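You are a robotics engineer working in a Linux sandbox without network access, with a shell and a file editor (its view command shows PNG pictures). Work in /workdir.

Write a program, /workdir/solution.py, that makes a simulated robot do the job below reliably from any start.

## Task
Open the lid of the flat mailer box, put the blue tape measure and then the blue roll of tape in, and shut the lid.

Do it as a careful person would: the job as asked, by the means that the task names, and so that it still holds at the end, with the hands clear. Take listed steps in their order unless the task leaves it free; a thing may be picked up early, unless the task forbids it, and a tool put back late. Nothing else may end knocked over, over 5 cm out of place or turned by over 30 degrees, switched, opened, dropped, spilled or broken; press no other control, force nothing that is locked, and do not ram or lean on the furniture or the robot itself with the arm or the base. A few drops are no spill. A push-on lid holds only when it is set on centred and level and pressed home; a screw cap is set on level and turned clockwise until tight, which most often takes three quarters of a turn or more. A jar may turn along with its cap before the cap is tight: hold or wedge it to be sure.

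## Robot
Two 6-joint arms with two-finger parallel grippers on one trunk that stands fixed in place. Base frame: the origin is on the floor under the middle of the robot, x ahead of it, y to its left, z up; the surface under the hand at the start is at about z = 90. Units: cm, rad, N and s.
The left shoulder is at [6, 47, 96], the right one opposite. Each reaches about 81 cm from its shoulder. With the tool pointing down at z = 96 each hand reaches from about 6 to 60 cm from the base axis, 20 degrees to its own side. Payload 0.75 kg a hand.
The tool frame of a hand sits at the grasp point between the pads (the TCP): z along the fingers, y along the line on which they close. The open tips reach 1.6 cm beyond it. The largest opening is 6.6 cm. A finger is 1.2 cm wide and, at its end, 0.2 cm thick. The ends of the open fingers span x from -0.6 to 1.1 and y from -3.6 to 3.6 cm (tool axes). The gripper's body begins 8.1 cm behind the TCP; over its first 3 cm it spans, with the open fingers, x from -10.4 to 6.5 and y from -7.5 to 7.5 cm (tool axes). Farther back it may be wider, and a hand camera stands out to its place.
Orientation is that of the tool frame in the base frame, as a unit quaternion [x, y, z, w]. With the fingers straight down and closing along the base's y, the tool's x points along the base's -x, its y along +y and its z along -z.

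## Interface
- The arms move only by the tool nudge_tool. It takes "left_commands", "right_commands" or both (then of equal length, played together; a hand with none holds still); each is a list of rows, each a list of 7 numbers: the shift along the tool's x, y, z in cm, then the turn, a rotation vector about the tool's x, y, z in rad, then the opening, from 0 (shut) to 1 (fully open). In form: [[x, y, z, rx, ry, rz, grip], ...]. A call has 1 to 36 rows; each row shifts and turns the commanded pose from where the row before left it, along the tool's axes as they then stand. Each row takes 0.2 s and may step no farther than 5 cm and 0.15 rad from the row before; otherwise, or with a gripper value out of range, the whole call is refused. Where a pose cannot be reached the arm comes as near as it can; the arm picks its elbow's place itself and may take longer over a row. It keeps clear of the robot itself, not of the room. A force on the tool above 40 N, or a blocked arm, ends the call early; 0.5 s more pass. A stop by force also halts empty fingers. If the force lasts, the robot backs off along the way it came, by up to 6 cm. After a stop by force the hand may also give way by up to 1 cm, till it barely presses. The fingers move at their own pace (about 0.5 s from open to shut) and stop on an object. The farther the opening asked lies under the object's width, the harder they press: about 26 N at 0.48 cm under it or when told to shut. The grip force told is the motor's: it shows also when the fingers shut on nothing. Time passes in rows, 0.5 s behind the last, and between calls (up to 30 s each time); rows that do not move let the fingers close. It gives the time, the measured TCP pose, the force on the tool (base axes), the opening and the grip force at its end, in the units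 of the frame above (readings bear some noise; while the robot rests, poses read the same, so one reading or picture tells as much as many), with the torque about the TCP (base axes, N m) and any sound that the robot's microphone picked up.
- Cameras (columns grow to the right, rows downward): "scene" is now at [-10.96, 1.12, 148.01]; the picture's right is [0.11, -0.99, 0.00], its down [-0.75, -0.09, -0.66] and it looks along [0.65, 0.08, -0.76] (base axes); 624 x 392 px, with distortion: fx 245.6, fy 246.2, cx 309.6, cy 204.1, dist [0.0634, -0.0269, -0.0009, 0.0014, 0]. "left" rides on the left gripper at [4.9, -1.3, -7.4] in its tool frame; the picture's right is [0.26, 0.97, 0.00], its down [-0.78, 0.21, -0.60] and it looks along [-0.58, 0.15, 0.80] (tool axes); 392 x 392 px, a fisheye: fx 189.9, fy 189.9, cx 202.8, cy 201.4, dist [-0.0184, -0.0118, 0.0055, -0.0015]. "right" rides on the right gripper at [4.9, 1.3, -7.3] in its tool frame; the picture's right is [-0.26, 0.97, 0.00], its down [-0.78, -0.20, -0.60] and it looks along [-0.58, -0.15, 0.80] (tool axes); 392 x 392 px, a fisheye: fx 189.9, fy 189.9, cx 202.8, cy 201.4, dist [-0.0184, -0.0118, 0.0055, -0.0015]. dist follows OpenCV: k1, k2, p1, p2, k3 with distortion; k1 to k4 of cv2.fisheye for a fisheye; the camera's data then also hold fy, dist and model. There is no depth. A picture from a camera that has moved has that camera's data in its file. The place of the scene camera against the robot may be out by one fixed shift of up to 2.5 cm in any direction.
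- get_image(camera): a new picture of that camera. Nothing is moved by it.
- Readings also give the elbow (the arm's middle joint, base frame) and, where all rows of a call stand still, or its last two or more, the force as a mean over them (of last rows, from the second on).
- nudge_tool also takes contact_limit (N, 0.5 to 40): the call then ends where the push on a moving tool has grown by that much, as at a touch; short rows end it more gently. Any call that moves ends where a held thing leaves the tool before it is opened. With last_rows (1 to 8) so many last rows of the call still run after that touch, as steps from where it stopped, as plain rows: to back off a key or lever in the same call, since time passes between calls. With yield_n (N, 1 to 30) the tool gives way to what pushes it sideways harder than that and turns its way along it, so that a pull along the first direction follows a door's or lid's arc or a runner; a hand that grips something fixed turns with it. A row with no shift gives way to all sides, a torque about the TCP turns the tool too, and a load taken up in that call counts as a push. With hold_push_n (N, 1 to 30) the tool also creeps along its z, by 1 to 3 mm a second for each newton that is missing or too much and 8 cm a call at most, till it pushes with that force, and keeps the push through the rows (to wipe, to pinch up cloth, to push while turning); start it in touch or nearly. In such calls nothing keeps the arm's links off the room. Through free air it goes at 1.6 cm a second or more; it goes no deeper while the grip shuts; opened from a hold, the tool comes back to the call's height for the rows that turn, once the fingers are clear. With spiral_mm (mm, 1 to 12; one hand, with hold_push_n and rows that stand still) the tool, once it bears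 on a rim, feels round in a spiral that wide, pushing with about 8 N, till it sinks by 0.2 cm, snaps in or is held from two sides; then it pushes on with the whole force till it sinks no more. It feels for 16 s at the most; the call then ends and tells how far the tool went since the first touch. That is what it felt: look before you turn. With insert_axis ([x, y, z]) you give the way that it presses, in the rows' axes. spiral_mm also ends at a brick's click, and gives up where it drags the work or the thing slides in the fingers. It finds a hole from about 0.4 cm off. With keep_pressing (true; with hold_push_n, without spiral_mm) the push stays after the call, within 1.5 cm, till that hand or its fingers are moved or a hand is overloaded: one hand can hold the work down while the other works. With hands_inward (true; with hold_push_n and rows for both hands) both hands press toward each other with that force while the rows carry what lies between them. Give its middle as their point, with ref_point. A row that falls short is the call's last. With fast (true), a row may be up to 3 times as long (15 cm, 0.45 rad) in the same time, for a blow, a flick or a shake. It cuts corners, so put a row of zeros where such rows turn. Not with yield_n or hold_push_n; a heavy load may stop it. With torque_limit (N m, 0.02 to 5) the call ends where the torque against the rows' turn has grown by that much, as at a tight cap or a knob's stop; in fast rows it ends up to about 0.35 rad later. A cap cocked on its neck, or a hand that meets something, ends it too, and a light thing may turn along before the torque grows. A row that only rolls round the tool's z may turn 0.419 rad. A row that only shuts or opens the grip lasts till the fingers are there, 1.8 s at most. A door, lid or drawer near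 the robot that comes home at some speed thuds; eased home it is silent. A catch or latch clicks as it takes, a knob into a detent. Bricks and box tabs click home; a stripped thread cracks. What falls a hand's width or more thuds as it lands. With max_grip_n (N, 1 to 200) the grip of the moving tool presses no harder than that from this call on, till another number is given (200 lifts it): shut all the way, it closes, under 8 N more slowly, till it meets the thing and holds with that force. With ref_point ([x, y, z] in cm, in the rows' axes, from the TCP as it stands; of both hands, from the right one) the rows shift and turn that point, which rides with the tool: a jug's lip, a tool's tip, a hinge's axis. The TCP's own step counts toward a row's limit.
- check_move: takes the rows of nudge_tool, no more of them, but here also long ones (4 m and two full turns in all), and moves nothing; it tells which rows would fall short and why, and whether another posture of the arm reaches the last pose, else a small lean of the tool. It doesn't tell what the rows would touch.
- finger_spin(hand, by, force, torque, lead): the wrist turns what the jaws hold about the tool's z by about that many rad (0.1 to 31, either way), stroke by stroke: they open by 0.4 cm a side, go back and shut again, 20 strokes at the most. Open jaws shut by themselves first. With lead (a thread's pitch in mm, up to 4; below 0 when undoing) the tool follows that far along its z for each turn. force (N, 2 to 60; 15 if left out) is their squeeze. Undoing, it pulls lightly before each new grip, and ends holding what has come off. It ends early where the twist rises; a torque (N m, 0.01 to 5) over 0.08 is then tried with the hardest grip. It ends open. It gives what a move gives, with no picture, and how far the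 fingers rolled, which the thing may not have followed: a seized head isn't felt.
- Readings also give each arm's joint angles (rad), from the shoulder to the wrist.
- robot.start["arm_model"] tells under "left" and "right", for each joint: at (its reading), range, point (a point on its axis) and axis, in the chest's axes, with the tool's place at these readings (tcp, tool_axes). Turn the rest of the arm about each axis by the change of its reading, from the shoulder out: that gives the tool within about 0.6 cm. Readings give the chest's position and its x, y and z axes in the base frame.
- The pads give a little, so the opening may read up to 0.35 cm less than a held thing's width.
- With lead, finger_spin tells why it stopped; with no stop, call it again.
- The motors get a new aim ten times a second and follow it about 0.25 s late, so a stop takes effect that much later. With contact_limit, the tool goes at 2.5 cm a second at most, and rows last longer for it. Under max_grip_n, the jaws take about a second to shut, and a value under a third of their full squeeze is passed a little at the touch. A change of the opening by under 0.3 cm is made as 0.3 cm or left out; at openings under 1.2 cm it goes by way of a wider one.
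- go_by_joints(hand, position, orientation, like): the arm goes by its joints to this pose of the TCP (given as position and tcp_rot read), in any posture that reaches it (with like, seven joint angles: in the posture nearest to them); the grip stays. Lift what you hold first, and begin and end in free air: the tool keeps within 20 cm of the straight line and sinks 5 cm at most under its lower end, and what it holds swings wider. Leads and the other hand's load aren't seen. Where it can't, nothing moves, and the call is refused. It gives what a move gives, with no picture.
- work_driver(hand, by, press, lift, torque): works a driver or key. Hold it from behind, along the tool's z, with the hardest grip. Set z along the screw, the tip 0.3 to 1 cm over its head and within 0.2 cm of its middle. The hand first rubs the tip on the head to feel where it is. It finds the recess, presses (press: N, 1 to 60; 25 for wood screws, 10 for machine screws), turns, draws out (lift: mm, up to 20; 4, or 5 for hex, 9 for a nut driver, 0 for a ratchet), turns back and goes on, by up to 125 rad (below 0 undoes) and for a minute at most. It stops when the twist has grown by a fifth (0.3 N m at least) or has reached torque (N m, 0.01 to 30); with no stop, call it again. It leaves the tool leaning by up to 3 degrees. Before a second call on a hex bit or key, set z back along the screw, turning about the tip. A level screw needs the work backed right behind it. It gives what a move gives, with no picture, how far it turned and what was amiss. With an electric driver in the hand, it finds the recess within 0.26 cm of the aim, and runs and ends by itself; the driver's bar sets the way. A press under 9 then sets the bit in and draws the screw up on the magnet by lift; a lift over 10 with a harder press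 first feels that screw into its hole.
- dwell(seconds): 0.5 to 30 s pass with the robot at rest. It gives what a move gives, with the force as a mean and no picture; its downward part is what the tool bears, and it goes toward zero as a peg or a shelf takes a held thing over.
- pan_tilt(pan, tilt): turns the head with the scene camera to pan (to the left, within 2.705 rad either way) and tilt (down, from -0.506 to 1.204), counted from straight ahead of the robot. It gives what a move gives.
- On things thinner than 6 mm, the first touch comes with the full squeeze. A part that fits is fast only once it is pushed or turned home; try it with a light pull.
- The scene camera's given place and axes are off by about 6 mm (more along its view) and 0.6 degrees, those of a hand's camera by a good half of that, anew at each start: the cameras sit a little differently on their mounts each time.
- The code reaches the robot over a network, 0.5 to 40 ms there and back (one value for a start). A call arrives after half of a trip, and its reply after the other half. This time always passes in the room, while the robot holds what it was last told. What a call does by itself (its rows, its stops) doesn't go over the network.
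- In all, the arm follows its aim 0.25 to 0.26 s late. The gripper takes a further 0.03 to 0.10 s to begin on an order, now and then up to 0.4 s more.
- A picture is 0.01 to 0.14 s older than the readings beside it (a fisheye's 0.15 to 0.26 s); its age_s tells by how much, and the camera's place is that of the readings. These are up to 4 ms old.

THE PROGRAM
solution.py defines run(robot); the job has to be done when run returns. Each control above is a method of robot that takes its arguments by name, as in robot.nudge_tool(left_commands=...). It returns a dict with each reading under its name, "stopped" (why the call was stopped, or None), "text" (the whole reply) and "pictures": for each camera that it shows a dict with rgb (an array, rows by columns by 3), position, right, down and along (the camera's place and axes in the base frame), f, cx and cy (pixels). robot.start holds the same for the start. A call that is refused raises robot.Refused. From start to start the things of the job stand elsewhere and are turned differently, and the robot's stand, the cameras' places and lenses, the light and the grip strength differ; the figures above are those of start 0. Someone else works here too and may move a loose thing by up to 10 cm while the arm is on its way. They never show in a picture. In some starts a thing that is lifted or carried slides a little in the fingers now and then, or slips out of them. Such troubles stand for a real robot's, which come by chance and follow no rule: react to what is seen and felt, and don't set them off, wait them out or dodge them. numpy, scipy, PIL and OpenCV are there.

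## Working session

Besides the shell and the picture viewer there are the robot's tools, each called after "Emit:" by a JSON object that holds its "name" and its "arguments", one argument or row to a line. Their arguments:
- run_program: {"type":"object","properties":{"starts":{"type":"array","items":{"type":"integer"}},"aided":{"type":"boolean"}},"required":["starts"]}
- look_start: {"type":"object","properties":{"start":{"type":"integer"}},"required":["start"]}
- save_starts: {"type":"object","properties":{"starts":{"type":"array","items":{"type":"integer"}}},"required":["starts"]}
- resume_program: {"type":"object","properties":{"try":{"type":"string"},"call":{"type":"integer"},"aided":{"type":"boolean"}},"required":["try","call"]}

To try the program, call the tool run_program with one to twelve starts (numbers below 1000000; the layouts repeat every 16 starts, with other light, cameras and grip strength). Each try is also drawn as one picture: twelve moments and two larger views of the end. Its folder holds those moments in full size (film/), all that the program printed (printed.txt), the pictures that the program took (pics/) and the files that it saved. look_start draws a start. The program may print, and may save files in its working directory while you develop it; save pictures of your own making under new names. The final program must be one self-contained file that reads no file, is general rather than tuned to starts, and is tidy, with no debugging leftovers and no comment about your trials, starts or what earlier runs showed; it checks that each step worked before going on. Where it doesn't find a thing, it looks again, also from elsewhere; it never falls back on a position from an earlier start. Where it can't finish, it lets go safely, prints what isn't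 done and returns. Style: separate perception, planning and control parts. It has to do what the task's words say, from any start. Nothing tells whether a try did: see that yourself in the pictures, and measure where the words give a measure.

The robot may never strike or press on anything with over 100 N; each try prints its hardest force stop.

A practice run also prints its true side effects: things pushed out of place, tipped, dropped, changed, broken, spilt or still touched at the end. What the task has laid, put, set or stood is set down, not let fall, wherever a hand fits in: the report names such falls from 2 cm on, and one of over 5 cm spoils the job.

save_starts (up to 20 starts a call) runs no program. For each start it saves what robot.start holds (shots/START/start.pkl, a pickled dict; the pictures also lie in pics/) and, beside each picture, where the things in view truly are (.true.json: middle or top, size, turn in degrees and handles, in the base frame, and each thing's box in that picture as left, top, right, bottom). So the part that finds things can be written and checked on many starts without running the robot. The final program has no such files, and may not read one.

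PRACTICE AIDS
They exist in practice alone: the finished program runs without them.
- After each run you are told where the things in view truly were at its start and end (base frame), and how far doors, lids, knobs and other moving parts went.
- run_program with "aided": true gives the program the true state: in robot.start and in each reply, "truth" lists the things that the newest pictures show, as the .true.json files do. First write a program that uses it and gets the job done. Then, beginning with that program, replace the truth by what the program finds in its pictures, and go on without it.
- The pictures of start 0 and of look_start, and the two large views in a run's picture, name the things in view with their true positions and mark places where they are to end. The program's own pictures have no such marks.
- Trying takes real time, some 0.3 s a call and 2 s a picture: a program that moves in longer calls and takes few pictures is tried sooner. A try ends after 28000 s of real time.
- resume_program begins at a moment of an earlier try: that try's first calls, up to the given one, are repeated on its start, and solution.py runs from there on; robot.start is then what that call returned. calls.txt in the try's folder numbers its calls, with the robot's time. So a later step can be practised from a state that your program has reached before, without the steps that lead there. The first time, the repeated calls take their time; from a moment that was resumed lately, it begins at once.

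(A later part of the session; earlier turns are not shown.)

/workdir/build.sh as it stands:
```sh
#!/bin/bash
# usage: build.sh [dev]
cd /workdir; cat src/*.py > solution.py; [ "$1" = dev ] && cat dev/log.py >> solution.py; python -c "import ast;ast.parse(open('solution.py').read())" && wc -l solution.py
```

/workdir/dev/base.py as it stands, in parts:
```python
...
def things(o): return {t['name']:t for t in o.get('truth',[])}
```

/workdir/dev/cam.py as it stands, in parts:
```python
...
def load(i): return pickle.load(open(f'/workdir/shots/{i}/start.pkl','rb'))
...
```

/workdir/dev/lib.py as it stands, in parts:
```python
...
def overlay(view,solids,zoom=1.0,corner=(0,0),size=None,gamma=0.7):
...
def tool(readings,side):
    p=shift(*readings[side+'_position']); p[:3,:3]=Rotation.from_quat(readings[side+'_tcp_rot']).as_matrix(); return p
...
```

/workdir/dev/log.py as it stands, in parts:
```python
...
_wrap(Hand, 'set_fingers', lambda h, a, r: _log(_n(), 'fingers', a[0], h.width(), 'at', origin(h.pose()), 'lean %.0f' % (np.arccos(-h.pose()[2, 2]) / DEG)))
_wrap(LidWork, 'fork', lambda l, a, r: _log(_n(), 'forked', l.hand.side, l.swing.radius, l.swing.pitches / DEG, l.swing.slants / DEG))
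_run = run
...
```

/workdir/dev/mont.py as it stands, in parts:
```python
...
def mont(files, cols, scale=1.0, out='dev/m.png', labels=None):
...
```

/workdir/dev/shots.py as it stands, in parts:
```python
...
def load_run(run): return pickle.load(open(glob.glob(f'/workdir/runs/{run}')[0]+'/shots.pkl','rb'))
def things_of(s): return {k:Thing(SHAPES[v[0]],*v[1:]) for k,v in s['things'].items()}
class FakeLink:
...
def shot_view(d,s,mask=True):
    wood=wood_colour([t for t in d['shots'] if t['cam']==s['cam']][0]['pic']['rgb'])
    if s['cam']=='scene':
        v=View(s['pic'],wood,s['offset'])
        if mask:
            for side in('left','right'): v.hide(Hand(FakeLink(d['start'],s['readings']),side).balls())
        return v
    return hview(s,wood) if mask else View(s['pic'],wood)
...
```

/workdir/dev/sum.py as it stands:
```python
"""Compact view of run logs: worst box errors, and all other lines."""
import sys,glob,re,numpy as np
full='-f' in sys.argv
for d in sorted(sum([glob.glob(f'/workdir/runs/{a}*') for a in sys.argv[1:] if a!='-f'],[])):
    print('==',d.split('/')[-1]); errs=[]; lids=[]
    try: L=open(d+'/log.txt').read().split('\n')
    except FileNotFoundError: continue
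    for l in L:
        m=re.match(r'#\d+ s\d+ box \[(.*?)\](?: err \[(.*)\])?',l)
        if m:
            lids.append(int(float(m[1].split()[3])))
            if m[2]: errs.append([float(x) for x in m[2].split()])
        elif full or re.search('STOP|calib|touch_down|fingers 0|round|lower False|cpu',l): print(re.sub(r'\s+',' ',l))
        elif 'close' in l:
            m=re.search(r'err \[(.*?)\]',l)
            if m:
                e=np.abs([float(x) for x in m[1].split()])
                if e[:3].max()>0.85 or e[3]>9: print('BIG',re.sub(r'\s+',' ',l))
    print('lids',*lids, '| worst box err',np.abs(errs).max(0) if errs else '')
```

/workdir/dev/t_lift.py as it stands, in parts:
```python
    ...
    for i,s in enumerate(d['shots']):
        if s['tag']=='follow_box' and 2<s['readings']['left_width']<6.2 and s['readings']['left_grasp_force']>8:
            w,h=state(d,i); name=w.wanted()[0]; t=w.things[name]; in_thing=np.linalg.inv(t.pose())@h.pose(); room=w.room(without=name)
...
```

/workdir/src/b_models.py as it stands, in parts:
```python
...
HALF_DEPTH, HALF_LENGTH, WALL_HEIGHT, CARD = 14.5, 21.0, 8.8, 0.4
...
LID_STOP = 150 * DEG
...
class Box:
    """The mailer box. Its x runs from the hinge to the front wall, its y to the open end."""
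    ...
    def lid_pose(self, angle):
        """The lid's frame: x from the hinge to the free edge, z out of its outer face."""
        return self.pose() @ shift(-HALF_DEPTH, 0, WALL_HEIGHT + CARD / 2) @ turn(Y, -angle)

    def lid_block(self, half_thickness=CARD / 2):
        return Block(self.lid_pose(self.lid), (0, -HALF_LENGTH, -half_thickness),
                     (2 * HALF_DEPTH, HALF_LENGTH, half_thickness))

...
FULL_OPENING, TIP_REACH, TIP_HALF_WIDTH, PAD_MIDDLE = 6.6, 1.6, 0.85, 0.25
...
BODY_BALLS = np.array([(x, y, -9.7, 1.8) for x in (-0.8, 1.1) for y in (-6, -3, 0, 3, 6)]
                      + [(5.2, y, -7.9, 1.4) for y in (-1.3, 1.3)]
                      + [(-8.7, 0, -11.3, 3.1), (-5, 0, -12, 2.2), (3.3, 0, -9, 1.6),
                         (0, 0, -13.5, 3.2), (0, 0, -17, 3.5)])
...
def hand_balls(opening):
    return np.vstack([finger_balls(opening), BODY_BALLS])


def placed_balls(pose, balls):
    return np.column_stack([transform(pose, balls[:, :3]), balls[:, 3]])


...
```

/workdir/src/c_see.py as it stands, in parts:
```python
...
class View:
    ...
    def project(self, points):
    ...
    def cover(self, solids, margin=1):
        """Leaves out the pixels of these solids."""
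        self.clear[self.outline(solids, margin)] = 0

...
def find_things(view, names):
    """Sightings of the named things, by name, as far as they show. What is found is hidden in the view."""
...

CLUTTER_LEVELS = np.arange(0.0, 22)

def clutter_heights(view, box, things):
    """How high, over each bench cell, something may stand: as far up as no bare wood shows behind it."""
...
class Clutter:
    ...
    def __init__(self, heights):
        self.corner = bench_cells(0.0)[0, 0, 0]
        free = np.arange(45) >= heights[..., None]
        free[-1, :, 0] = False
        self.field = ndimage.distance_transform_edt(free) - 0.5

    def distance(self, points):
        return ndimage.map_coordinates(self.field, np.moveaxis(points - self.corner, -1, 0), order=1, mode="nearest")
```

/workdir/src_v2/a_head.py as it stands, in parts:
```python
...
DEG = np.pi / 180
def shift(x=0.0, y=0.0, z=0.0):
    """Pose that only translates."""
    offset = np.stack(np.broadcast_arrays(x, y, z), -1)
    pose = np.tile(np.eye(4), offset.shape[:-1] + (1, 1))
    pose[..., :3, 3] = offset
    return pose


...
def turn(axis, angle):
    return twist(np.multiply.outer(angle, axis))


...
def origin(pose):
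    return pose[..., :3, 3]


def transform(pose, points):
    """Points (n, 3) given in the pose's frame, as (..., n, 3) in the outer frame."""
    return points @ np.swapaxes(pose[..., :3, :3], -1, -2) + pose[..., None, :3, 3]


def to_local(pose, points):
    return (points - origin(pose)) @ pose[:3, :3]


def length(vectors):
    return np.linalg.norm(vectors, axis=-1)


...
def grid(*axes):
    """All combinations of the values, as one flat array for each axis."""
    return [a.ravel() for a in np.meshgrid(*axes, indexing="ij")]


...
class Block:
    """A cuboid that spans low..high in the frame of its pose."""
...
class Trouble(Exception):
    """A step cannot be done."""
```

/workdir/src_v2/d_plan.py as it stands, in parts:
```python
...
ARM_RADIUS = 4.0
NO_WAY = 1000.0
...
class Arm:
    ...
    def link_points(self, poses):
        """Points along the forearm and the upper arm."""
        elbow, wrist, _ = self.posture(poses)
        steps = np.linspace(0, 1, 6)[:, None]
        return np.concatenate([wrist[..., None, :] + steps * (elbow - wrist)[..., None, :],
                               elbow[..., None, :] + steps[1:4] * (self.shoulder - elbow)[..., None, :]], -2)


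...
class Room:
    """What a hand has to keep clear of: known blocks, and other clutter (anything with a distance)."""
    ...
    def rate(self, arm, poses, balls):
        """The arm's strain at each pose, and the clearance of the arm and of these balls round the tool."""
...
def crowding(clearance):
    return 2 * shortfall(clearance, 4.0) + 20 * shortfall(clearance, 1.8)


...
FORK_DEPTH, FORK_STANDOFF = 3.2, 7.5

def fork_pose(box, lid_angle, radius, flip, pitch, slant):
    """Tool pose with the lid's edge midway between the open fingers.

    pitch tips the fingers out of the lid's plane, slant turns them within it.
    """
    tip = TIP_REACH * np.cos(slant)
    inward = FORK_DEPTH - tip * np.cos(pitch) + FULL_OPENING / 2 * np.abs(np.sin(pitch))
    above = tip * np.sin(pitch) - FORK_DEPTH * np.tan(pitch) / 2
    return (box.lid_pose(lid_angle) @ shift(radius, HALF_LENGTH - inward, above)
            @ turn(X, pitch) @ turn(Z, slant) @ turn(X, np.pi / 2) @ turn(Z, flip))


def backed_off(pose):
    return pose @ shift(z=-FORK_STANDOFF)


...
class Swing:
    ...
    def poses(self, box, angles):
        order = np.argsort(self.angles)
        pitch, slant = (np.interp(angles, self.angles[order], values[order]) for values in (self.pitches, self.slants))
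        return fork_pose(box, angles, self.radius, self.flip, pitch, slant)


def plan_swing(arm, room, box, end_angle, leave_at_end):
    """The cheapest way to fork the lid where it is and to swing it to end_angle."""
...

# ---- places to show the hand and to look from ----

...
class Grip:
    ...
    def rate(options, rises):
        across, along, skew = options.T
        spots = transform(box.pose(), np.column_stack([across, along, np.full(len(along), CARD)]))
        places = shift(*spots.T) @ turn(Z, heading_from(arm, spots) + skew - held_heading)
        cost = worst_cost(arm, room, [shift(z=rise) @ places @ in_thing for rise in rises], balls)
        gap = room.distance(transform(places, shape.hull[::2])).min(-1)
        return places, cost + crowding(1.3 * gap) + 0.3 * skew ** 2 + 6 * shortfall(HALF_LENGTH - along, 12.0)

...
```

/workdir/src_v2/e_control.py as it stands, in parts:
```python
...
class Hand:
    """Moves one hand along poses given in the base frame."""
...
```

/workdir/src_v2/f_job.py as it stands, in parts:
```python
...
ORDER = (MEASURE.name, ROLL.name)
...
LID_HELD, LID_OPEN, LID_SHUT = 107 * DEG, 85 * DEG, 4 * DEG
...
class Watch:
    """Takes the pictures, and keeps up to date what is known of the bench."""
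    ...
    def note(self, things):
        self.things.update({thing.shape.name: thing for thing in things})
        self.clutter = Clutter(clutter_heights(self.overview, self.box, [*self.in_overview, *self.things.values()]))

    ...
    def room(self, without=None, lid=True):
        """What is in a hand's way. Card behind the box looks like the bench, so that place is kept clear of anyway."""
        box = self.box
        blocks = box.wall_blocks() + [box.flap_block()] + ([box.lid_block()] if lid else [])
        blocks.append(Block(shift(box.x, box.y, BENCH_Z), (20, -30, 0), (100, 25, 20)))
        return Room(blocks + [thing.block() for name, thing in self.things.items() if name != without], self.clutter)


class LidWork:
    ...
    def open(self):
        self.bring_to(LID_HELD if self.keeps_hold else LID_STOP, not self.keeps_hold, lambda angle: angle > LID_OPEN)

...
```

View /workdir/dev/m0.png

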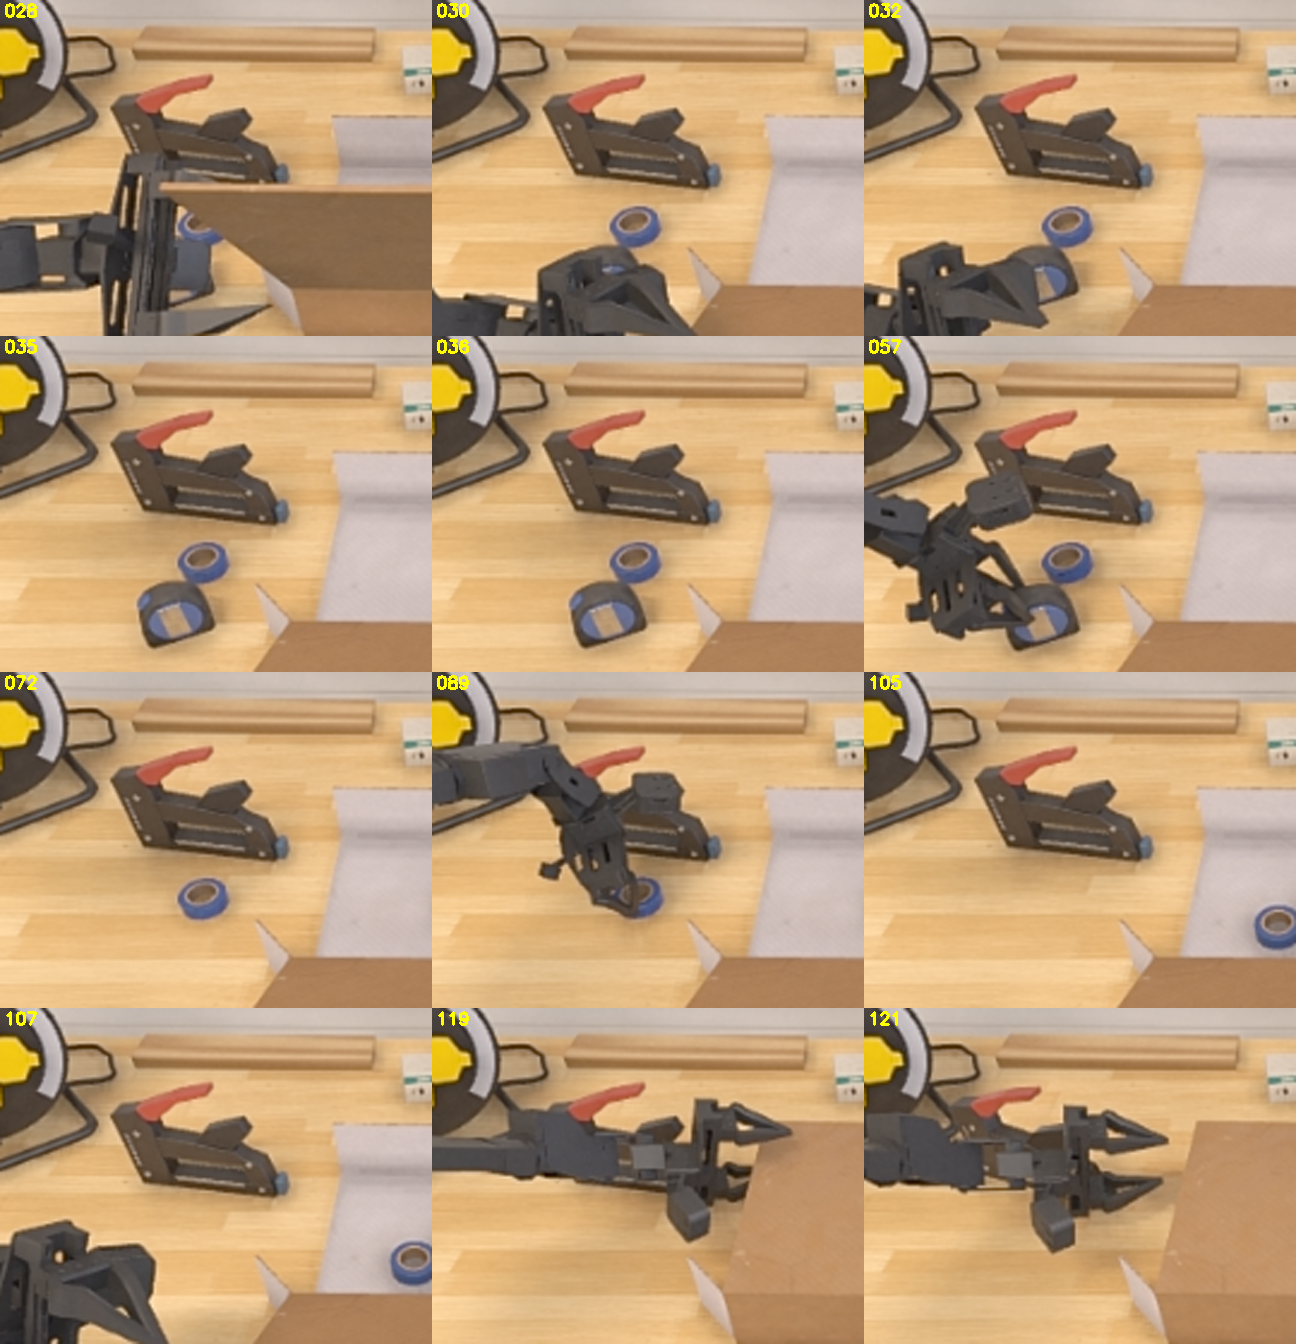

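```bash
cd /workdir && cp solution.py dev/plain_022.py && ./build.sh dev
```

```text
1644 solution.py
```

Emit:
{"name": "run_program", "arguments": {
  "starts": [209],
  "aided": true
}}

```text
start 209: the program ran to its end; ended at 250 s after 106 calls; force stops 0; side effects: none; picture: runs/023_start209/film.png
truly, at the start (base frame, cm): white-lined mailer box lid middle [42.8, -4.5, 99.0], turned to -0.0 degrees (shut 0.0, open 150.0); tape measure middle [33.9, 31.7, 93.3], turned 115.0 degrees; white-lined mailer box middle [42.8, -4.5, 94.4], turned 87.0 degrees; insulating tape roll middle [43.9, 31.7, 90.9], turned -40.0 degrees; staple gun lever middle [54.8, 35.6, 103.2], turned to -0.0 degrees (shut 0.0, open 22.0); cable reel fourth socket flap middle [56.8, 64.4, 106.4], turned to 0.0 degrees (shut 0.0, open 95.0); cable reel first socket flap middle [60.4, 60.3, 109.6], turned to 0.0 degrees (shut 0.0, open 95.0); tape gun middle [42.6, -69.9, 93.3], turned -86.0 degrees; staple gun middle [54.5, 33.6, 96.1], turned -99.0 degrees; tape gun tape roll middle [49.8, -63.8, 92.8], turned to 0.1 degrees (shut 0.0, open 360.0); white-lined mailer box end flap middle [32.4, 19.4, 94.6], turned to 43.0 degrees (shut 0.0, open 120.0); cable reel third socket flap middle [58.8, 62.0, 100.9], turned to -0.0 degrees (shut 0.0, open 95.0); cable reel second socket flap middle [62.5, 58.0, 104.1], turned to -0.0 degrees (shut 0.0, open 95.0); tape gun middle [63.8, -48.6, 93.3], turned -112.0 degrees; staple gun magazine slider middle [52.9, 23.4, 91.6], slid to 0.0 (shut 0.0, open 9.0); cable reel drum middle [65.4, 66.3, 105.2], turned to 0.0 degrees (shut 0.0, open 360.0)
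truly, at the end (base frame, cm): white-lined mailer box lid middle [41.8, -4.7, 99.0], turned to -0.0 degrees (shut 0.0, open 150.0); tape measure middle [41.5, -2.6, 93.7], turned 122.0 degrees; white-lined mailer box middle [41.8, -4.7, 94.4], turned 89.0 degrees; insulating tape roll middle [39.1, 5.2, 91.3], turned -42.0 degrees; staple gun lever middle [55.0, 39.5, 103.2], turned to -0.0 degrees (shut 0.0, open 22.0); marker cap middle [42.8, -86.0, 91.0], turned -84.0 degrees; sachet middle [42.8, -94.5, 90.8]; staple gun middle [54.3, 37.7, 96.1], turned -111.0 degrees; cable reel fourth socket flap middle [56.8, 64.4, 106.4], turned to 0.0 degrees (shut 0.0, open 95.0); cable reel first socket flap middle [60.4, 60.3, 109.6], turned to 0.0 degrees (shut 0.0, open 95.0); tape gun middle [42.6, -69.9, 93.3], turned -86.0 degrees; white-lined mailer box end flap middle [30.5, 18.8, 94.6], turned to 43.0 degrees (shut 0.0, open 120.0); cable reel third socket flap middle [58.8, 62.0, 100.9], turned to -0.0 degrees (shut 0.0, open 95.0); tape gun pressure roller middle [47.0, -75.3, 93.6], turned to -0.0 degrees (shut 0.0, open 360.0); cable reel second socket flap middle [62.5, 58.0, 104.1], turned to -0.0 degrees (shut 0.0, open 95.0); sachet middle [36.4, -111.4, 90.8]
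truly, parts that move: white-lined mailer box lid turns from 0 (shut) to 150 (open) degrees: -0 at the start, -0 to 150 on the way, -0 at the end; staple gun lever turns from 0 (shut) to 22 (open) degrees: -0 at the start, -0 to -0 on the way, -0 at the end; cable reel fourth socket flap turns from 0 (shut) to 95 (open) degrees: 0 at the start, 0 to 0 on the way, 0 at the end; cable reel first socket flap turns from 0 (shut) to 95 (open) degrees: 0 at the start, 0 to 0 on the way, 0 at the end; tape gun tape roll turns from 0 (shut) to 360 (open) degrees: 0.1 at the start, 0.1 to 0.1 on the way, 0.1 at the end; white-lined mailer box end flap turns from 0 (shut) to 120 (open) degrees: 43 at the start, 43 to 43 on the way, 43 at the end; cable reel third socket flap turns from 0 (shut) to 95 (open) degrees: -0 at the start, -0 to -0 on the way, -0 at the end; cable reel second socket flap turns from 0 (shut) to 95 (open) degrees: -0 at the start, -0 to -0 on the way, -0 at the end
Done: both things are in the box, and its lid is shut.
```

```bash
cd /workdir/dev && python sum.py -f 023_start209 | grep -E "forked|survey|calib" ; cat > t_stap.py <<'EOF'
from shots import *
def state(d,i):
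    s=d['shots'][i]; link=FakeLink(d['start'],s['readings']); hands=[Hand(link,k) for k in('left','right')]
    w=Watch(link,hands); w.box=Box(**s['box']); w.things=things_of(s); w.packed=s['packed']
    j=max(k for k in range(i) if d['shots'][k]['tag']=='survey'); w.overview=shot_view(d,d['shots'][j])
    w.overview.cover([w.things[n] for n in d['shots'][j]['packed']],margin=5)
    w.in_overview=[x.thing for x in find_things(w.overview,[n for n in ORDER if n not in d['shots'][j]['packed']]).values()]; w.note([])
    return w,hands[0]
if __name__=='__main__':
    d=load_run(sys.argv[1]); n=len(d['shots'])
    for i in range(n-4,n):
        s=d['shots'][i]; print(i,s['tag'],s['truth']['staple gun'],s['readings']['left_position'],s['readings']['left_force'],s['readings']['left_elbow'])
    w,h=state(d,n-1); room=w.room(lid=False)
    H=clutter_heights(w.overview,w.box,[*w.in_overview,*w.things.values()])
    print('x\\y',*['%2d'%y for y in range(18,50)])
    for x in range(64,44,-1): print(x,' ',*['%2d'%H[x-10,y+75] if H[x-10,y+75] else ' .' for y in range(18,50)])
    for i in (n-2,n-1):
        P=tool(d['shots'][i]['readings'],'left'); print(P[:3])
        b=placed_balls(P,BODY_BALLS); print(np.column_stack([b,room.distance(b[:,:3])-b[:,3]]))
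        L=h.arm.link_points(P); print(np.column_stack([L,room.distance(L)-ARM_RADIUS])[:5])
EOF
python t_stap.py 023_start209
```

```text
#3 s1 survey roll [46.5 32. 90. 0. ] err [2.6 0.3 0. 0. ] tape [ 36.7 31.8 90. -67. ] err [ 2.8 0.1 0. -2. ]
#5 s2 calibrate True [42.8 -4.2 -2.4 0. ] err [-0. 0.3 0.6 0. ] offset [-2.9 0.3 1.1]
#8 s4 survey roll [43.6 32.3 90. 0. ] err [-0.3 0.6 0. 0. ] tape [ 33.9 32.2 90. -67.3] err [-0. 0.5 0. -2.3]
#15 s6 forked left 18 [27.6 20.4 20.4 13.2 6. -1.2 -1.2 -1.2 -1.2 -1.2 -1.2 -1.2 -1.2] [10. 10. 10. 10. 10. 10. 10. 10. 10. 10. 10. 20. 20.]
#30 s14 survey roll [43.6 32.3 90. 0. ] err [-0.3 0.6 0. 0. ] tape [ 33.9 32.1 90. -67.8] err [-0. 0.4 0. -2.8]
#59 s20 survey roll [43.7 32.3 90. 0. ] err [-0.2 0.6 0. 0. ]
#92 s26 forked left 23 [-15.6 -8.4 -1.2 -1.2 -1.2 -1.2 -1.2 -1.2 -1.2 -1.2 6. 6. 13.2] [20. 20. 20. 20. 20. 20. 20. 20. 20. 20. 20. 20. 20.]
29 follow_box {'name': 'staple gun', 'centre': [54.5, 33.6, 96.1], 'size': [19.3, 2.8, 12.2], 'yaw': -99.0, 'tilt': 0, 'foot_top_z': [90.0, 102.2]} [40.03, 14.29, 117.97] [-12.7, 6.0, -2.1] [12.39, 44.09, 125.8]
30 follow_box {'name': 'staple gun', 'centre': [54.5, 33.6, 96.1], 'size': [19.3, 2.8, 12.2], 'yaw': -99.0, 'tilt': 0, 'foot_top_z': [90.0, 102.2]} [47.79, 14.18, 109.85] [-14.6, 5.9, -1.7] [17.81, 42.4, 123.81]
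31 follow_box {'name': 'staple gun', 'centre': [54.5, 33.6, 96.1], 'size': [19.3, 2.8, 12.2], 'yaw': -99.0, 'tilt': 0, 'foot_top_z': [90.0, 102.2]} [50.31, 14.12, 99.1] [-13.6, 7.6, 1.7] [21.38, 41.02, 121.72]
32 follow_box {'name': 'staple gun', 'centre': [54.4, 37.6, 96.1], 'size': [19.3, 2.8, 12.2], 'yaw': -110.0, 'tilt': 0, 'foot_top_z': [90.0, 102.2]} [48.03, 20.33, 99.31] [15.0, -8.2, -7.6] [19.31, 43.9, 123.39]
x\y 18 19 20 21 22 23 24 25 26 27 28 29 30 31 32 33 34 35 36 37 38 39 40 41 42 43 44 45 46 47 48 49
64    .  .  .  .  .  .  .  .  .  .  .  .  .  .  .  4  4 11 10 10  2 10  9  9  9  8  8  7  6 22  6 22
63    .  .  .  .  .  .  .  .  .  .  .  .  .  .  5  5 11 11 11 11 11 10 10  9  9  9  8  8 22 22 22  6
62    .  .  .  .  .  .  .  .  .  .  .  .  6  6  6  5 12 12 12 11 11 11 10 10 10  9  8  7 13 13  .  .
61    .  .  .  .  .  .  .  .  .  .  .  1  7  7  6 13 13 12 12 12 11 11 11 10 10 10  9 22  9 22  .  .
60    .  .  .  .  .  .  .  .  .  .  1  2  8  7  7 13 13 13 13 12 12 12 11 11 10 10  9  9 22  .  .  .
59    .  .  .  .  .  .  .  .  .  .  2  8  8  8 14 14 14 14  .  . 12  . 12 11 11 10 22 22  .  .  .  .
58    .  .  .  .  .  .  .  .  .  3  3  9  9  8 15 14 14 14 14 13 13 13 12 12 11 22 11 22  .  .  .  .
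57    .  .  .  .  .  .  .  1  1  4  9 10  9  9 15 15 15 14 14 14 13 13 13 12 11 11 22 22  .  .  .  .
56    .  .  .  .  .  .  .  2  3  5 10 10 10 16 16 15 15 15 14 14 14 13 13 12 19 21 11  .  .  .  .  .
55    .  .  .  .  .  .  2  2  5  6 11 11 10 16 16 16 16 15 15 15 14 14 13 13 13 17  9  .  .  .  .  .
54    .  .  .  .  .  .  3  4  6 12 12 12 17 17 17 17 16 16 15 15 15 14 14  .  .  .  .  .  .  .  .  .
53    .  .  .  .  .  .  4  6  7 13 12 12 18 17 17 17 17  .  .  .  .  .  .  .  .  .  .  .  .  .  .  .
52    .  .  .  .  .  .  .  .  .  .  .  .  .  .  .  .  .  .  .  .  .  .  .  .  .  .  .  .  .  .  .  .
51    .  .  .  .  .  .  .  .  .  .  .  .  .  .  .  .  .  .  .  .  .  .  .  .  .  .  .  .  .  .  .  .
50    .  .  .  .  .  .  .  .  .  .  .  .  .  .  .  .  .  .  .  .  .  .  .  .  .  .  .  .  .  .  .  .
49    .  .  .  .  .  .  .  .  .  .  .  .  .  .  .  .  .  .  .  .  .  .  .  .  .  .  .  .  .  .  .  .
48    .  .  .  .  .  .  .  .  .  .  .  .  .  .  .  .  .  .  .  .  .  .  .  .  .  .  .  .  .  .  .  .
47    .  .  .  .  .  .  .  .  .  .  .  .  .  .  .  .  .  .  .  .  .  .  .  .  .  .  .  .  .  .  .  .
46    .  .  .  .  .  .  .  .  .  .  .  .  .  .  .  .  .  .  .  .  .  .  .  .  .  .  .  .  .  .  .  .
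45    .  .  .  .  .  .  .  .  .  .  .  .  .  .  .  .  .  .  .  .  .  .  .  .  .  .  .  .  .  .  .  .
[[ 0.94 -0.    0.33 50.31]
 [ 0.32 -0.23 -0.92 14.12]
 [ 0.08  0.97 -0.22 99.1 ]]
[[ 46.33  24.16  95.34   1.8    4.45]
 [ 46.33  23.46  98.26   1.8    5.17]
 [ 46.33  22.76 101.17   1.8    5.62]
 [ 46.32  22.05 104.09   1.8    6.28]
 [ 46.32  21.35 107.01   1.8    7.79]
 [ 48.13  24.77  95.49   1.8    2.65]
 [ 48.12  24.07  98.41   1.8    3.35]
 [ 48.12  23.37 101.32   1.8    3.8 ]
 [ 48.11  22.67 104.24   1.8    4.63]
 [ 48.11  21.97 107.16   1.8    6.42]
 [ 52.59  23.35  99.99   1.4    1.81]
 [ 52.58  22.74 102.51   1.4    2.47]
 [ 38.34  21.67 100.9    3.1    2.74]
 [ 41.6   23.51 101.35   2.2    7.17]
 [ 50.43  23.44 101.34   1.6    2.32]
 [ 45.82  26.5  102.07   3.2    3.52]
 [ 44.65  29.71 102.84   3.5    4.37]]
[[ 43.66  32.44 103.5    4.84]
 [ 39.21  34.16 107.14   9.34]
 [ 34.77  35.88 110.79  14.45]
 [ 30.32  37.6  114.43  18.74]
 [ 25.88  39.32 118.08  23.28]]
[[ 0.95  0.03  0.32 48.03]
 [ 0.31 -0.24 -0.92 20.33]
 [ 0.05  0.97 -0.24 99.31]]
[[ 44.03  30.43  95.76   1.8    6.67]
 [ 44.11  29.71  98.67   1.8    6.59]
 [ 44.2   28.98 101.58   1.8    6.54]
 [ 44.28  28.26 104.49   1.8    6.6 ]
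 [ 44.37  27.54 107.4    1.8    6.71]
 [ 45.83  31.03  95.85   1.8    4.87]
 [ 45.91  30.31  98.76   1.8    4.79]
 [ 46.    29.58 101.67   1.8    4.72]
 [ 46.08  28.86 104.58   1.8    4.72]
 [ 46.17  28.13 107.49   1.8    4.83]
 [ 50.42  29.53 100.19   1.4    0.68]
 [ 50.49  28.9  102.71   1.4    0.82]
 [ 36.2   27.97 101.56   3.1    4.97]
 [ 39.48  29.78 101.91   2.2    9.14]
 [ 48.3   29.63 101.62   1.6    2.62]
 [ 43.75  32.72 102.52   3.2    5.55]
 [ 42.64  35.94 103.35   3.5    6.54]]
[[ 41.69  38.67 104.06   7.73]
 [ 37.22  39.72 107.92  12.4 ]
 [ 32.74  40.76 111.78  17.63]
 [ 28.27  41.81 115.64  22.93]
 [ 23.79  42.85 119.49  27.2 ]]
```

```bash
cd /workdir/dev && cat > t_near.py <<'EOF'
"""Least clearance of the left hand to the true staple gun at the logged shots, and how far that moved."""
from shots import *
for f in sorted(sum([glob.glob(f'/workdir/runs/{a}*/shots.pkl') for a in sys.argv[1:]],[])):
    run=f.split('/')[-2]; d=pickle.load(open(f,'rb')); S=[s for s in d['shots'] if 'staple gun' in s['truth']]
    if not S: continue
    g=S[0]['truth']['staple gun']; B=Block(shift(*g['centre'][:2],90)@turn(Z,g['yaw']*DEG),(-9.65,-1.4,0),(9.65,1.4,13))
    out=[]
    for i,s in enumerate(d['shots']):
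        b=placed_balls(tool(s['readings'],'left'),hand_balls(s['readings']['left_width'])); c=B.distance(b[:,:3])-b[:,3]
        if c.min()<3: out.append(f"s{i}/{len(d['shots'])}:{s['tag'][:4]} {c.min():.1f} b{c.argmin()-36}")
    e=S[-1]['truth']['staple gun']; mv=np.hypot(*np.subtract(e['centre'],g['centre'])[:2])
    if out or mv>0: print(run,'L%d'%(int(run.split('start')[1])%16),'moved %.1f'%mv,*out,sep=' | ')
EOF
python t_near.py 01 02
```

```text
010_start7 | L7 | moved 0.0 | s24/31:foll 1.3 b12
011_start10 | L10 | moved 0.0 | s6/33:foll 2.0 b10 | s32/33:foll 0.8 b10
011_start11 | L11 | moved 0.0 | s16/31:foll 2.1 b9
011_start13 | L13 | moved 0.0 | s6/35:foll 1.8 b10 | s34/35:foll 2.0 b11
011_start14 | L14 | moved 0.0 | s6/45:foll -0.2 b10 | s44/45:foll 0.6 b10
011_start15 | L15 | moved 0.0 | s7/34:foll 2.0 b4 | s32/34:foll 2.0 b12 | s33/34:foll 1.5 b12
011_start9 | L9 | moved 0.0 | s6/33:foll 0.7 b4 | s31/33:foll 1.2 b16 | s32/33:foll -0.4 b10
016_start37 | L5 | moved 0.0 | s6/42:foll 2.2 b12 | s32/42:foll 2.4 b12
016_start46 | L14 | moved 0.0 | s6/38:foll -0.2 b10 | s37/38:foll 0.4 b10
016_start61 | L13 | moved 0.0 | s6/44:foll 2.1 b10 | s43/44:foll 2.0 b11
018_start76 | L12 | moved 0.0 | s6/33:foll 1.4 b10 | s32/33:foll 3.0 b11
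018_start78 | L14 | moved 0.0 | s6/35:foll -0.7 b10 | s34/35:foll 0.2 b10
018_start79 | L15 | moved 0.0 | s7/33:foll 2.1 b4 | s31/33:foll 1.4 b12 | s32/33:foll 1.2 b12
019_start65 | L1 | moved 0.0 | s6/33:foll 1.6 b10 | s23/33:foll 2.1 b12 | s31/33:foll 1.2 b10 | s32/33:foll 2.3 b10
019_start81 | L1 | moved 0.0 | s6/35:foll 1.4 b10 | s7/35:foll 1.6 b5 | s25/35:foll 2.3 b12 | s33/35:foll 1.8 b10 | s34/35:foll 0.7 b10
019_start85 | L5 | moved 0.0 | s23/33:foll 2.9 b12
019_start87 | L7 | moved 0.0 | s23/30:foll 1.4 b12
019_start89 | L9 | moved 0.0 | s6/52:foll 0.4 b4 | s49/52:foll 1.2 b10 | s51/52:foll 1.1 b10
019_start90 | L10 | moved 0.0 | s6/35:foll 1.7 b10 | s34/35:foll 2.0 b10
020_start89 | L9 | moved 0.0 | s6/38:foll 0.4 b4 | s36/38:foll 1.2 b16 | s37/38:foll -1.0 b10
020_start91 | L11 | moved 0.0 | s16/29:foll 2.0 b9
020_start92 | L12 | moved 0.0 | s6/35:foll 0.8 b10 | s33/35:foll 2.9 b10 | s34/35:foll 1.8 b11
020_start93 | L13 | moved 0.0 | s6/33:foll 1.4 b10 | s32/33:foll 1.9 b11
020_start94 | L14 | moved 0.0 | s6/33:foll -0.6 b10 | s32/33:foll 0.7 b10
020_start95 | L15 | moved 0.0 | s6/38:foll 2.2 b-11 | s7/38:foll 0.9 b4 | s35/38:foll 1.8 b5 | s36/38:foll 0.5 b10 | s37/38:foll 1.0 b11
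021_start108 | L12 | moved 0.0 | s6/33:foll 1.3 b10
021_start124 | L12 | moved 0.0 | s6/34:foll 1.0 b10 | s33/34:foll 1.9 b11
021_start140 | L12 | moved 0.0 | s6/34:foll 1.3 b10 | s7/34:foll 2.4 b5 | s33/34:foll 2.3 b11
021_start92 | L12 | moved 0.0 | s6/39:foll 0.8 b10 | s38/39:foll 1.5 b11
023_start209 | L1 | moved 4.0 | s6/33:foll 1.8 b10 | s23/33:foll 2.3 b12 | s30/33:foll 1.6 b5 | s31/33:foll -0.6 b10 | s32/33:foll 0.4 b11
```

```bash
cd /workdir/dev && cat > t_swing.py <<'EOF'
"""Planned swings for logged runs: clearance to the true staple gun and to the rest."""
from t_stap import *
import multiprocessing as mp, time
def one(run):
    d=load_run(run); S=d['shots']; g=[s for s in S if 'staple gun' in s['truth']][0]['truth']['staple gun']
    B=Block(shift(*g['centre'][:2],90)@turn(Z,g['yaw']*DEG),(-9.65,-1.4,0),(9.65,1.4,13)); out=[]
    w,h=state(d,6); B_case=np.cos(w.box.heading)>0
    if not B_case: h=w.hands[1]
    jobs=[(w,w.box,LID_STOP if B_case else LID_HELD,B_case)]
    if B_case:
        i=max(k for k,s in enumerate(S) if s['box'] and s['box']['lid']>145*DEG); w2,_=state(d,i); jobs.append((w2,w2.box,0.0,True))
    for w,box,end,leave in jobs:
        t0=time.time(); room=w.room(lid=False); sw=plan_swing(h.arm,room,box,end,leave); dt=time.time()-t0
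        A=np.linspace(box.lid,end,40); P=sw.poses(box,A); P=np.concatenate([P,backed_off(P[[0,-1] if leave else [0]])])
        balls=hand_balls(6.6); c=(B.distance(transform(P,balls[:,:3]))-balls[:,3]).min()
        st,cl=Room(room.blocks,B if not B_case else Block(shift(200),(0,0,0),(1,1,1))).rate(h.arm,P,balls)
        r=np.array([to_local(box.lid_pose(a),origin(p))[0] for a,p in zip(A[[0,8,16,24,32,39]],P[[0,8,16,24,32,39]])])
        out.append(f"gun {c:4.1f} rest {cl.min():4.1f} strain {st.max():.1f} flip {sw.flip:.0f} r {np.round(r).astype(int)} t{dt:.0f}")
    return f"{run[4:]:9} L{int(run.split('start')[1])%16:<2} "+' || '.join(out)
if __name__=='__main__':
    runs=sys.argv[1:] or '023_start209 020_start82 019_start85 020_start89 019_start90 021_start92 020_start93 020_start94 020_start95 018_start64 020_start83 019_start84 019_start86 019_start87 018_start72 020_start91'.split()
    with mp.Pool(2) as p: print(*p.map(one,runs,1),sep='\n')
EOF
python t_swing.py
```

```text
start209  L1  gun  1.4 rest  1.9 strain 2.4 flip 0 r [18 18 18 18 18 18] t1 || gun -0.6 rest  2.7 strain 0.4 flip 0 r [23 23 23 23 23 23] t1
start82   L2  gun  2.5 rest  1.9 strain 0.0 flip 3 r [20 21 21 20 21 21] t1 || gun  6.5 rest  2.2 strain 0.4 flip 0 r [21 20 20 20 20 20] t1
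start85   L5  gun  2.7 rest  1.8 strain 0.8 flip 3 r [23 23 23 23 23 23] t1 || gun  7.7 rest  2.2 strain 0.1 flip 0 r [20 20 20 20 21 21] t1
start89   L9  gun  0.3 rest  2.5 strain 0.0 flip 3 r [21 21 21 20 21 21] t1 || gun -0.7 rest  2.1 strain 0.2 flip 0 r [23 23 23 23 23 23] t1
start90   L10 gun  1.7 rest  2.2 strain 0.6 flip 0 r [23 23 23 23 23 23] t1 || gun  2.1 rest  2.1 strain 0.1 flip 0 r [23 23 23 23 23 23] t1
start92   L12 gun  0.6 rest  1.6 strain 0.7 flip 0 r [20 21 20 20 20 20] t1 || gun  1.9 rest  2.2 strain 0.3 flip 0 r [23 23 23 23 23 23] t2
start93   L13 gun  1.6 rest  1.4 strain 0.4 flip 0 r [23 23 23 23 23 23] t1 || gun  2.5 rest  2.1 strain 0.1 flip 0 r [23 23 23 23 23 23] t1
start94   L14 gun -0.5 rest  2.1 strain 0.3 flip 0 r [23 23 23 23 23 23] t1 || gun  0.9 rest  2.1 strain 0.2 flip 0 r [23 23 23 23 23 23] t1
start95   L15 gun  1.2 rest  4.3 strain 0.4 flip 3 r [18 18 18 18 18 18] t1 || gun  0.8 rest  2.1 strain 0.2 flip 0 r [23 23 23 23 23 23] t1
start64   L0  gun 50.0 rest  3.2 strain 0.0 flip 0 r [23 23 23 23 23 23] t1
start83   L3  gun 59.8 rest  2.8 strain 0.0 flip 0 r [23 23 23 23 23 23] t1
start84   L4  gun 51.8 rest  2.6 strain 0.0 flip 0 r [23 23 23 23 23 23] t0
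start86   L6  gun 54.6 rest  3.2 strain 0.0 flip 0 r [23 23 23 23 23 23] t1
start87   L7  gun 48.4 rest  3.2 strain 0.0 flip 0 r [23 23 23 23 23 23] t1
start72   L8  gun 50.3 rest  3.3 strain 0.0 flip 0 r [20 21 20 20 20 20] t0
start91   L11 gun 54.0 rest  2.4 strain 0.0 flip 0 r [23 23 23 23 23 23] t1
```

```bash
cd /workdir && python - <<'EOF'
p='src/d_plan.py'; s=open(p).read()
a=s.index('def fork_pose'); b=s.index('# ---- places to show')
s=s[:a]+'''def fork_pose(box, lid_angle, flip, radius, pitch, slant):
    """Tool pose with the lid's edge midway between the open fingers, at this radius from the hinge.

    pitch tips the fingers out of the lid's plane, slant turns them within it.
    """
    tip = TIP_REACH * np.cos(slant)
    inward = FORK_DEPTH - tip * np.cos(pitch) + FULL_OPENING / 2 * np.abs(np.sin(pitch))
    above = tip * np.sin(pitch) - FORK_DEPTH * np.tan(pitch) / 2
    return (box.lid_pose(lid_angle) @ shift(radius, HALF_LENGTH - inward, above)
            @ turn(X, pitch) @ turn(Z, slant) @ turn(X, np.pi / 2) @ turn(Z, flip))


def backed_off(pose):
    return pose @ shift(z=-FORK_STANDOFF)


@dataclass
class Swing:
    """How the fork stands on the lid at each angle of a swing."""
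    angles: np.ndarray
    flip: float
    stands: np.ndarray    # radius, pitch and slant

    def poses(self, box, angles):
        order = np.argsort(self.angles)
        return fork_pose(box, angles, self.flip, *(np.interp(angles, self.angles[order], values) for values in self.stands[order].T))


def plan_swing(arm, room, box, end_angle, leave_at_end):
    """The cheapest way to fork the lid where it is and to swing it to end_angle.

    The nearer the fork is to the hinge, the more it drags the box along.
    """
    angles = np.linspace(box.lid, end_angle, int(abs(end_angle - box.lid) / (13 * DEG)) + 2)
    radius, pitch, slant = grid((15.5, 18, 20.5, 23), np.arange(-30, 36, 7.2) * DEG, np.arange(-40, 51, 10) * DEG)
    stands = np.column_stack([radius, pitch, slant])
    change = length((stands[:, None] - stands) / (20, 1, 1))
    change = np.where(change < 13 * DEG, 10 * change ** 2, NO_WAY)
    stand_cost = 0.006 * (23 - radius) ** 2 + 2 * pitch ** 2 + 0.5 * slant ** 2
    balls = hand_balls(FULL_OPENING)

    def costs(flip, angle):
        poses = fork_pose(box, angle, flip, radius, pitch, slant)
        lid = replace(box, lid=angle).lid_block(half_thickness=2.0)
        body_room = (lid.distance(transform(poses, BODY_BALLS[:, :3])) - BODY_BALLS[:, 3]).min(-1)
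        cost = room.cost(arm, poses, balls) + crowding(body_room + 1) + stand_cost
        if angle == angles[0] or (angle == angles[-1] and leave_at_end):
            return 2 * cost + room.cost(arm, backed_off(poses), balls)
        return cost

    def cheapest(flip):
        total, trail = costs(flip, angles[0]), []
        for angle in angles[1:]:
            trail.append(np.argmin(total + change, 1))
            total = costs(flip, angle) + np.min(total + change, 1)
        picks = [total.argmin()]
        for back in reversed(trail):
            picks.insert(0, back[picks[0]])
        return total.min(), Swing(angles, flip, stands[picks])

    cost, swing = min(map(cheapest, (0, np.pi)), key=lambda way: way[0])
    if cost >= NO_WAY:
        raise Trouble("the lid is out of reach")
    return swing


'''+s[b:]
open(p,'w').write(s)
p='src/c_see.py'; s=open(p).read()
s=s.replace("self.field = ndimage.distance_transform_edt(free) - 0.5","self.field = ndimage.distance_transform_edt(free) - CLUTTER_MARGIN")
s=s.replace("CLUTTER_LEVELS = np.arange(0.0, 22)","CLUTTER_LEVELS, CLUTTER_MARGIN = np.arange(0.0, 22), 1.3")
open(p,'w').write(s)
p='dev/log.py'; s=open(p).read()
s=s.replace("l.swing.radius, l.swing.pitches / DEG, l.swing.slants / DEG","l.swing.flip, *(l.swing.stands / (1, DEG, DEG)).T.round().astype(int)")
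open(p,'w').write(s)
EOF
cd dev; python t_swing.py
```

```text
start209  L1  gun  1.8 rest  1.5 strain 2.1 flip 0 r [16 19 20 21 20 18] t1 || gun  1.1 rest  2.0 strain 0.3 flip 0 r [18 20 21 20 18 16] t1
start82   L2  gun  3.1 rest  1.6 strain 0.1 flip 3 r [18 22 23 23 23 23] t1 || gun  4.7 rest  2.2 strain 0.1 flip 0 r [23 23 23 23 23 20] t1
start85   L5  gun  8.1 rest  1.2 strain 0.9 flip 3 r [15 19 21 20 21 18] t1 || gun  5.4 rest  2.2 strain 0.1 flip 0 r [20 23 23 23 23 23] t1
start89   L9  gun  1.8 rest  4.0 strain 0.0 flip 3 r [16 22 23 23 23 23] t1 || gun -0.7 rest  2.1 strain 0.2 flip 0 r [23 23 23 23 23 23] t1
start90   L10 gun  1.7 rest  2.2 strain 0.6 flip 0 r [23 23 23 23 23 23] t1 || gun  2.1 rest  2.1 strain 0.1 flip 0 r [23 23 23 23 23 23] t1
start92   L12 gun  0.6 rest  1.6 strain 0.7 flip 0 r [20 23 23 23 23 23] t1 || gun  3.3 rest  2.2 strain 0.3 flip 0 r [23 23 23 23 23 21] t1
start93   L13 gun  1.7 rest  3.7 strain 0.1 flip 3 r [16 22 23 23 23 23] t1 || gun  2.5 rest  2.1 strain 0.0 flip 0 r [23 23 23 23 23 23] t1
start94   L14 gun  1.6 rest  3.8 strain 0.1 flip 3 r [18 22 23 23 23 23] t1 || gun  0.9 rest  2.1 strain 0.2 flip 0 r [23 23 23 23 23 23] t1
start95   L15 gun  1.1 rest  2.8 strain 0.0 flip 3 r [16 19 23 23 23 23] t1 || gun  2.7 rest  2.0 strain 0.7 flip 0 r [20 20 21 20 18 15] t1
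start64   L0  gun 50.0 rest  3.2 strain 0.0 flip 0 r [23 23 23 23 23 23] t1
start83   L3  gun 59.8 rest  2.8 strain 0.0 flip 0 r [23 23 23 23 23 23] t1
start84   L4  gun 51.8 rest  2.6 strain 0.0 flip 0 r [23 23 23 23 23 23] t1
start86   L6  gun 54.6 rest  3.2 strain 0.0 flip 0 r [23 23 23 23 23 23] t1
start87   L7  gun 48.4 rest  3.2 strain 0.0 flip 0 r [23 23 23 23 23 23] t1
start72   L8  gun 50.3 rest  3.2 strain 0.0 flip 0 r [23 23 23 23 23 20] t0
start91   L11 gun 54.0 rest  2.4 strain 0.0 flip 0 r [23 23 23 23 23 23] t1
```

```bash
cd /workdir/dev && cat > t_gun.py <<'EOF'
from t_stap import *
ims=[];lab=[]
for run in sys.argv[1:]:
    d=load_run(run); S=d['shots']; g=[s for s in S if 'staple gun' in s['truth']][0]['truth']['staple gun']
    G=shift(*g['centre'][:2],90)@turn(Z,g['yaw']*DEG)
    i=max(k for k,s in enumerate(S) if s['box'] and s['box']['lid']>145*DEG); w,h=state(d,i); room=w.room(lid=False)
    sw=plan_swing(h.arm,room,w.box,0.0,True); P=sw.poses(w.box,0.0); print(run,sw.stands[-1]/(1,DEG,DEG),'box',w.box.x,w.box.y)
    for p in (P,backed_off(P)):
        b=placed_balls(p,hand_balls(6.6)); c=w.clutter.distance(b[:,:3])-b[:,3]; k=c.argmin(); print('  clutter',c.min().round(1),'ball',k-36,'in gun frame',to_local(G,b[k,:3]),'cam',to_local(G,b[46:48,:3]).ravel())
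    v=w.overview; im=overlay(v,[],5,v.project(origin(G))-(50,60),(500,400))
    for x in np.arange(-9.65,9.7,1.93):
        for z in range(0,15,2):
            q=(v.project(transform(G,np.array([[x,0,z]])))[0]-v.project(origin(G))+(50,60))*5; cv2.circle(im,tuple(q.astype(int).tolist()),2,(0,255,0),-1)
    ims.append(im); lab.append(run)
mont(ims,3,1.2,'/workdir/dev/m0.png',lab)
EOF
python t_gun.py 020_start89 020_start94 023_start209
```

```text
020_start89 [23.  6. 20.] box 41.4609068580686 -16.022897214844324
  clutter 3.0 ball 16 in gun frame [11.17 -6.17 10.66] cam [17.07  2.36  8.66 17.34  2.38 11.24]
  clutter 1.5 ball 10 in gun frame [10.31 -0.79  9.39] cam [10.31 -0.79  9.39 10.58 -0.76 11.98]
020_start94 [23.  6. 20.] box 39.87586001437855 -26.08972587888842
  clutter 4.9 ball 16 in gun frame [11.51 -8.86 10.66] cam [17.13 -0.14  8.66 17.4  -0.11 11.24]
  clutter 2.1 ball 10 in gun frame [10.47 -3.51  9.39] cam [10.47 -3.51  9.39 10.74 -3.48 11.98]
023_start209 [15.5  6.   0. ] box 41.612370013332786 -4.624953372222637
  clutter 3.9 ball 10 in gun frame [12.12 -4.54  8.53] cam [12.12 -4.54  8.53 12.39 -4.5  11.12]
  clutter 2.1 ball 10 in gun frame [ 4.74 -5.62  9.32] cam [ 4.74 -5.62  9.32  5.01 -5.58 11.9 ]
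```

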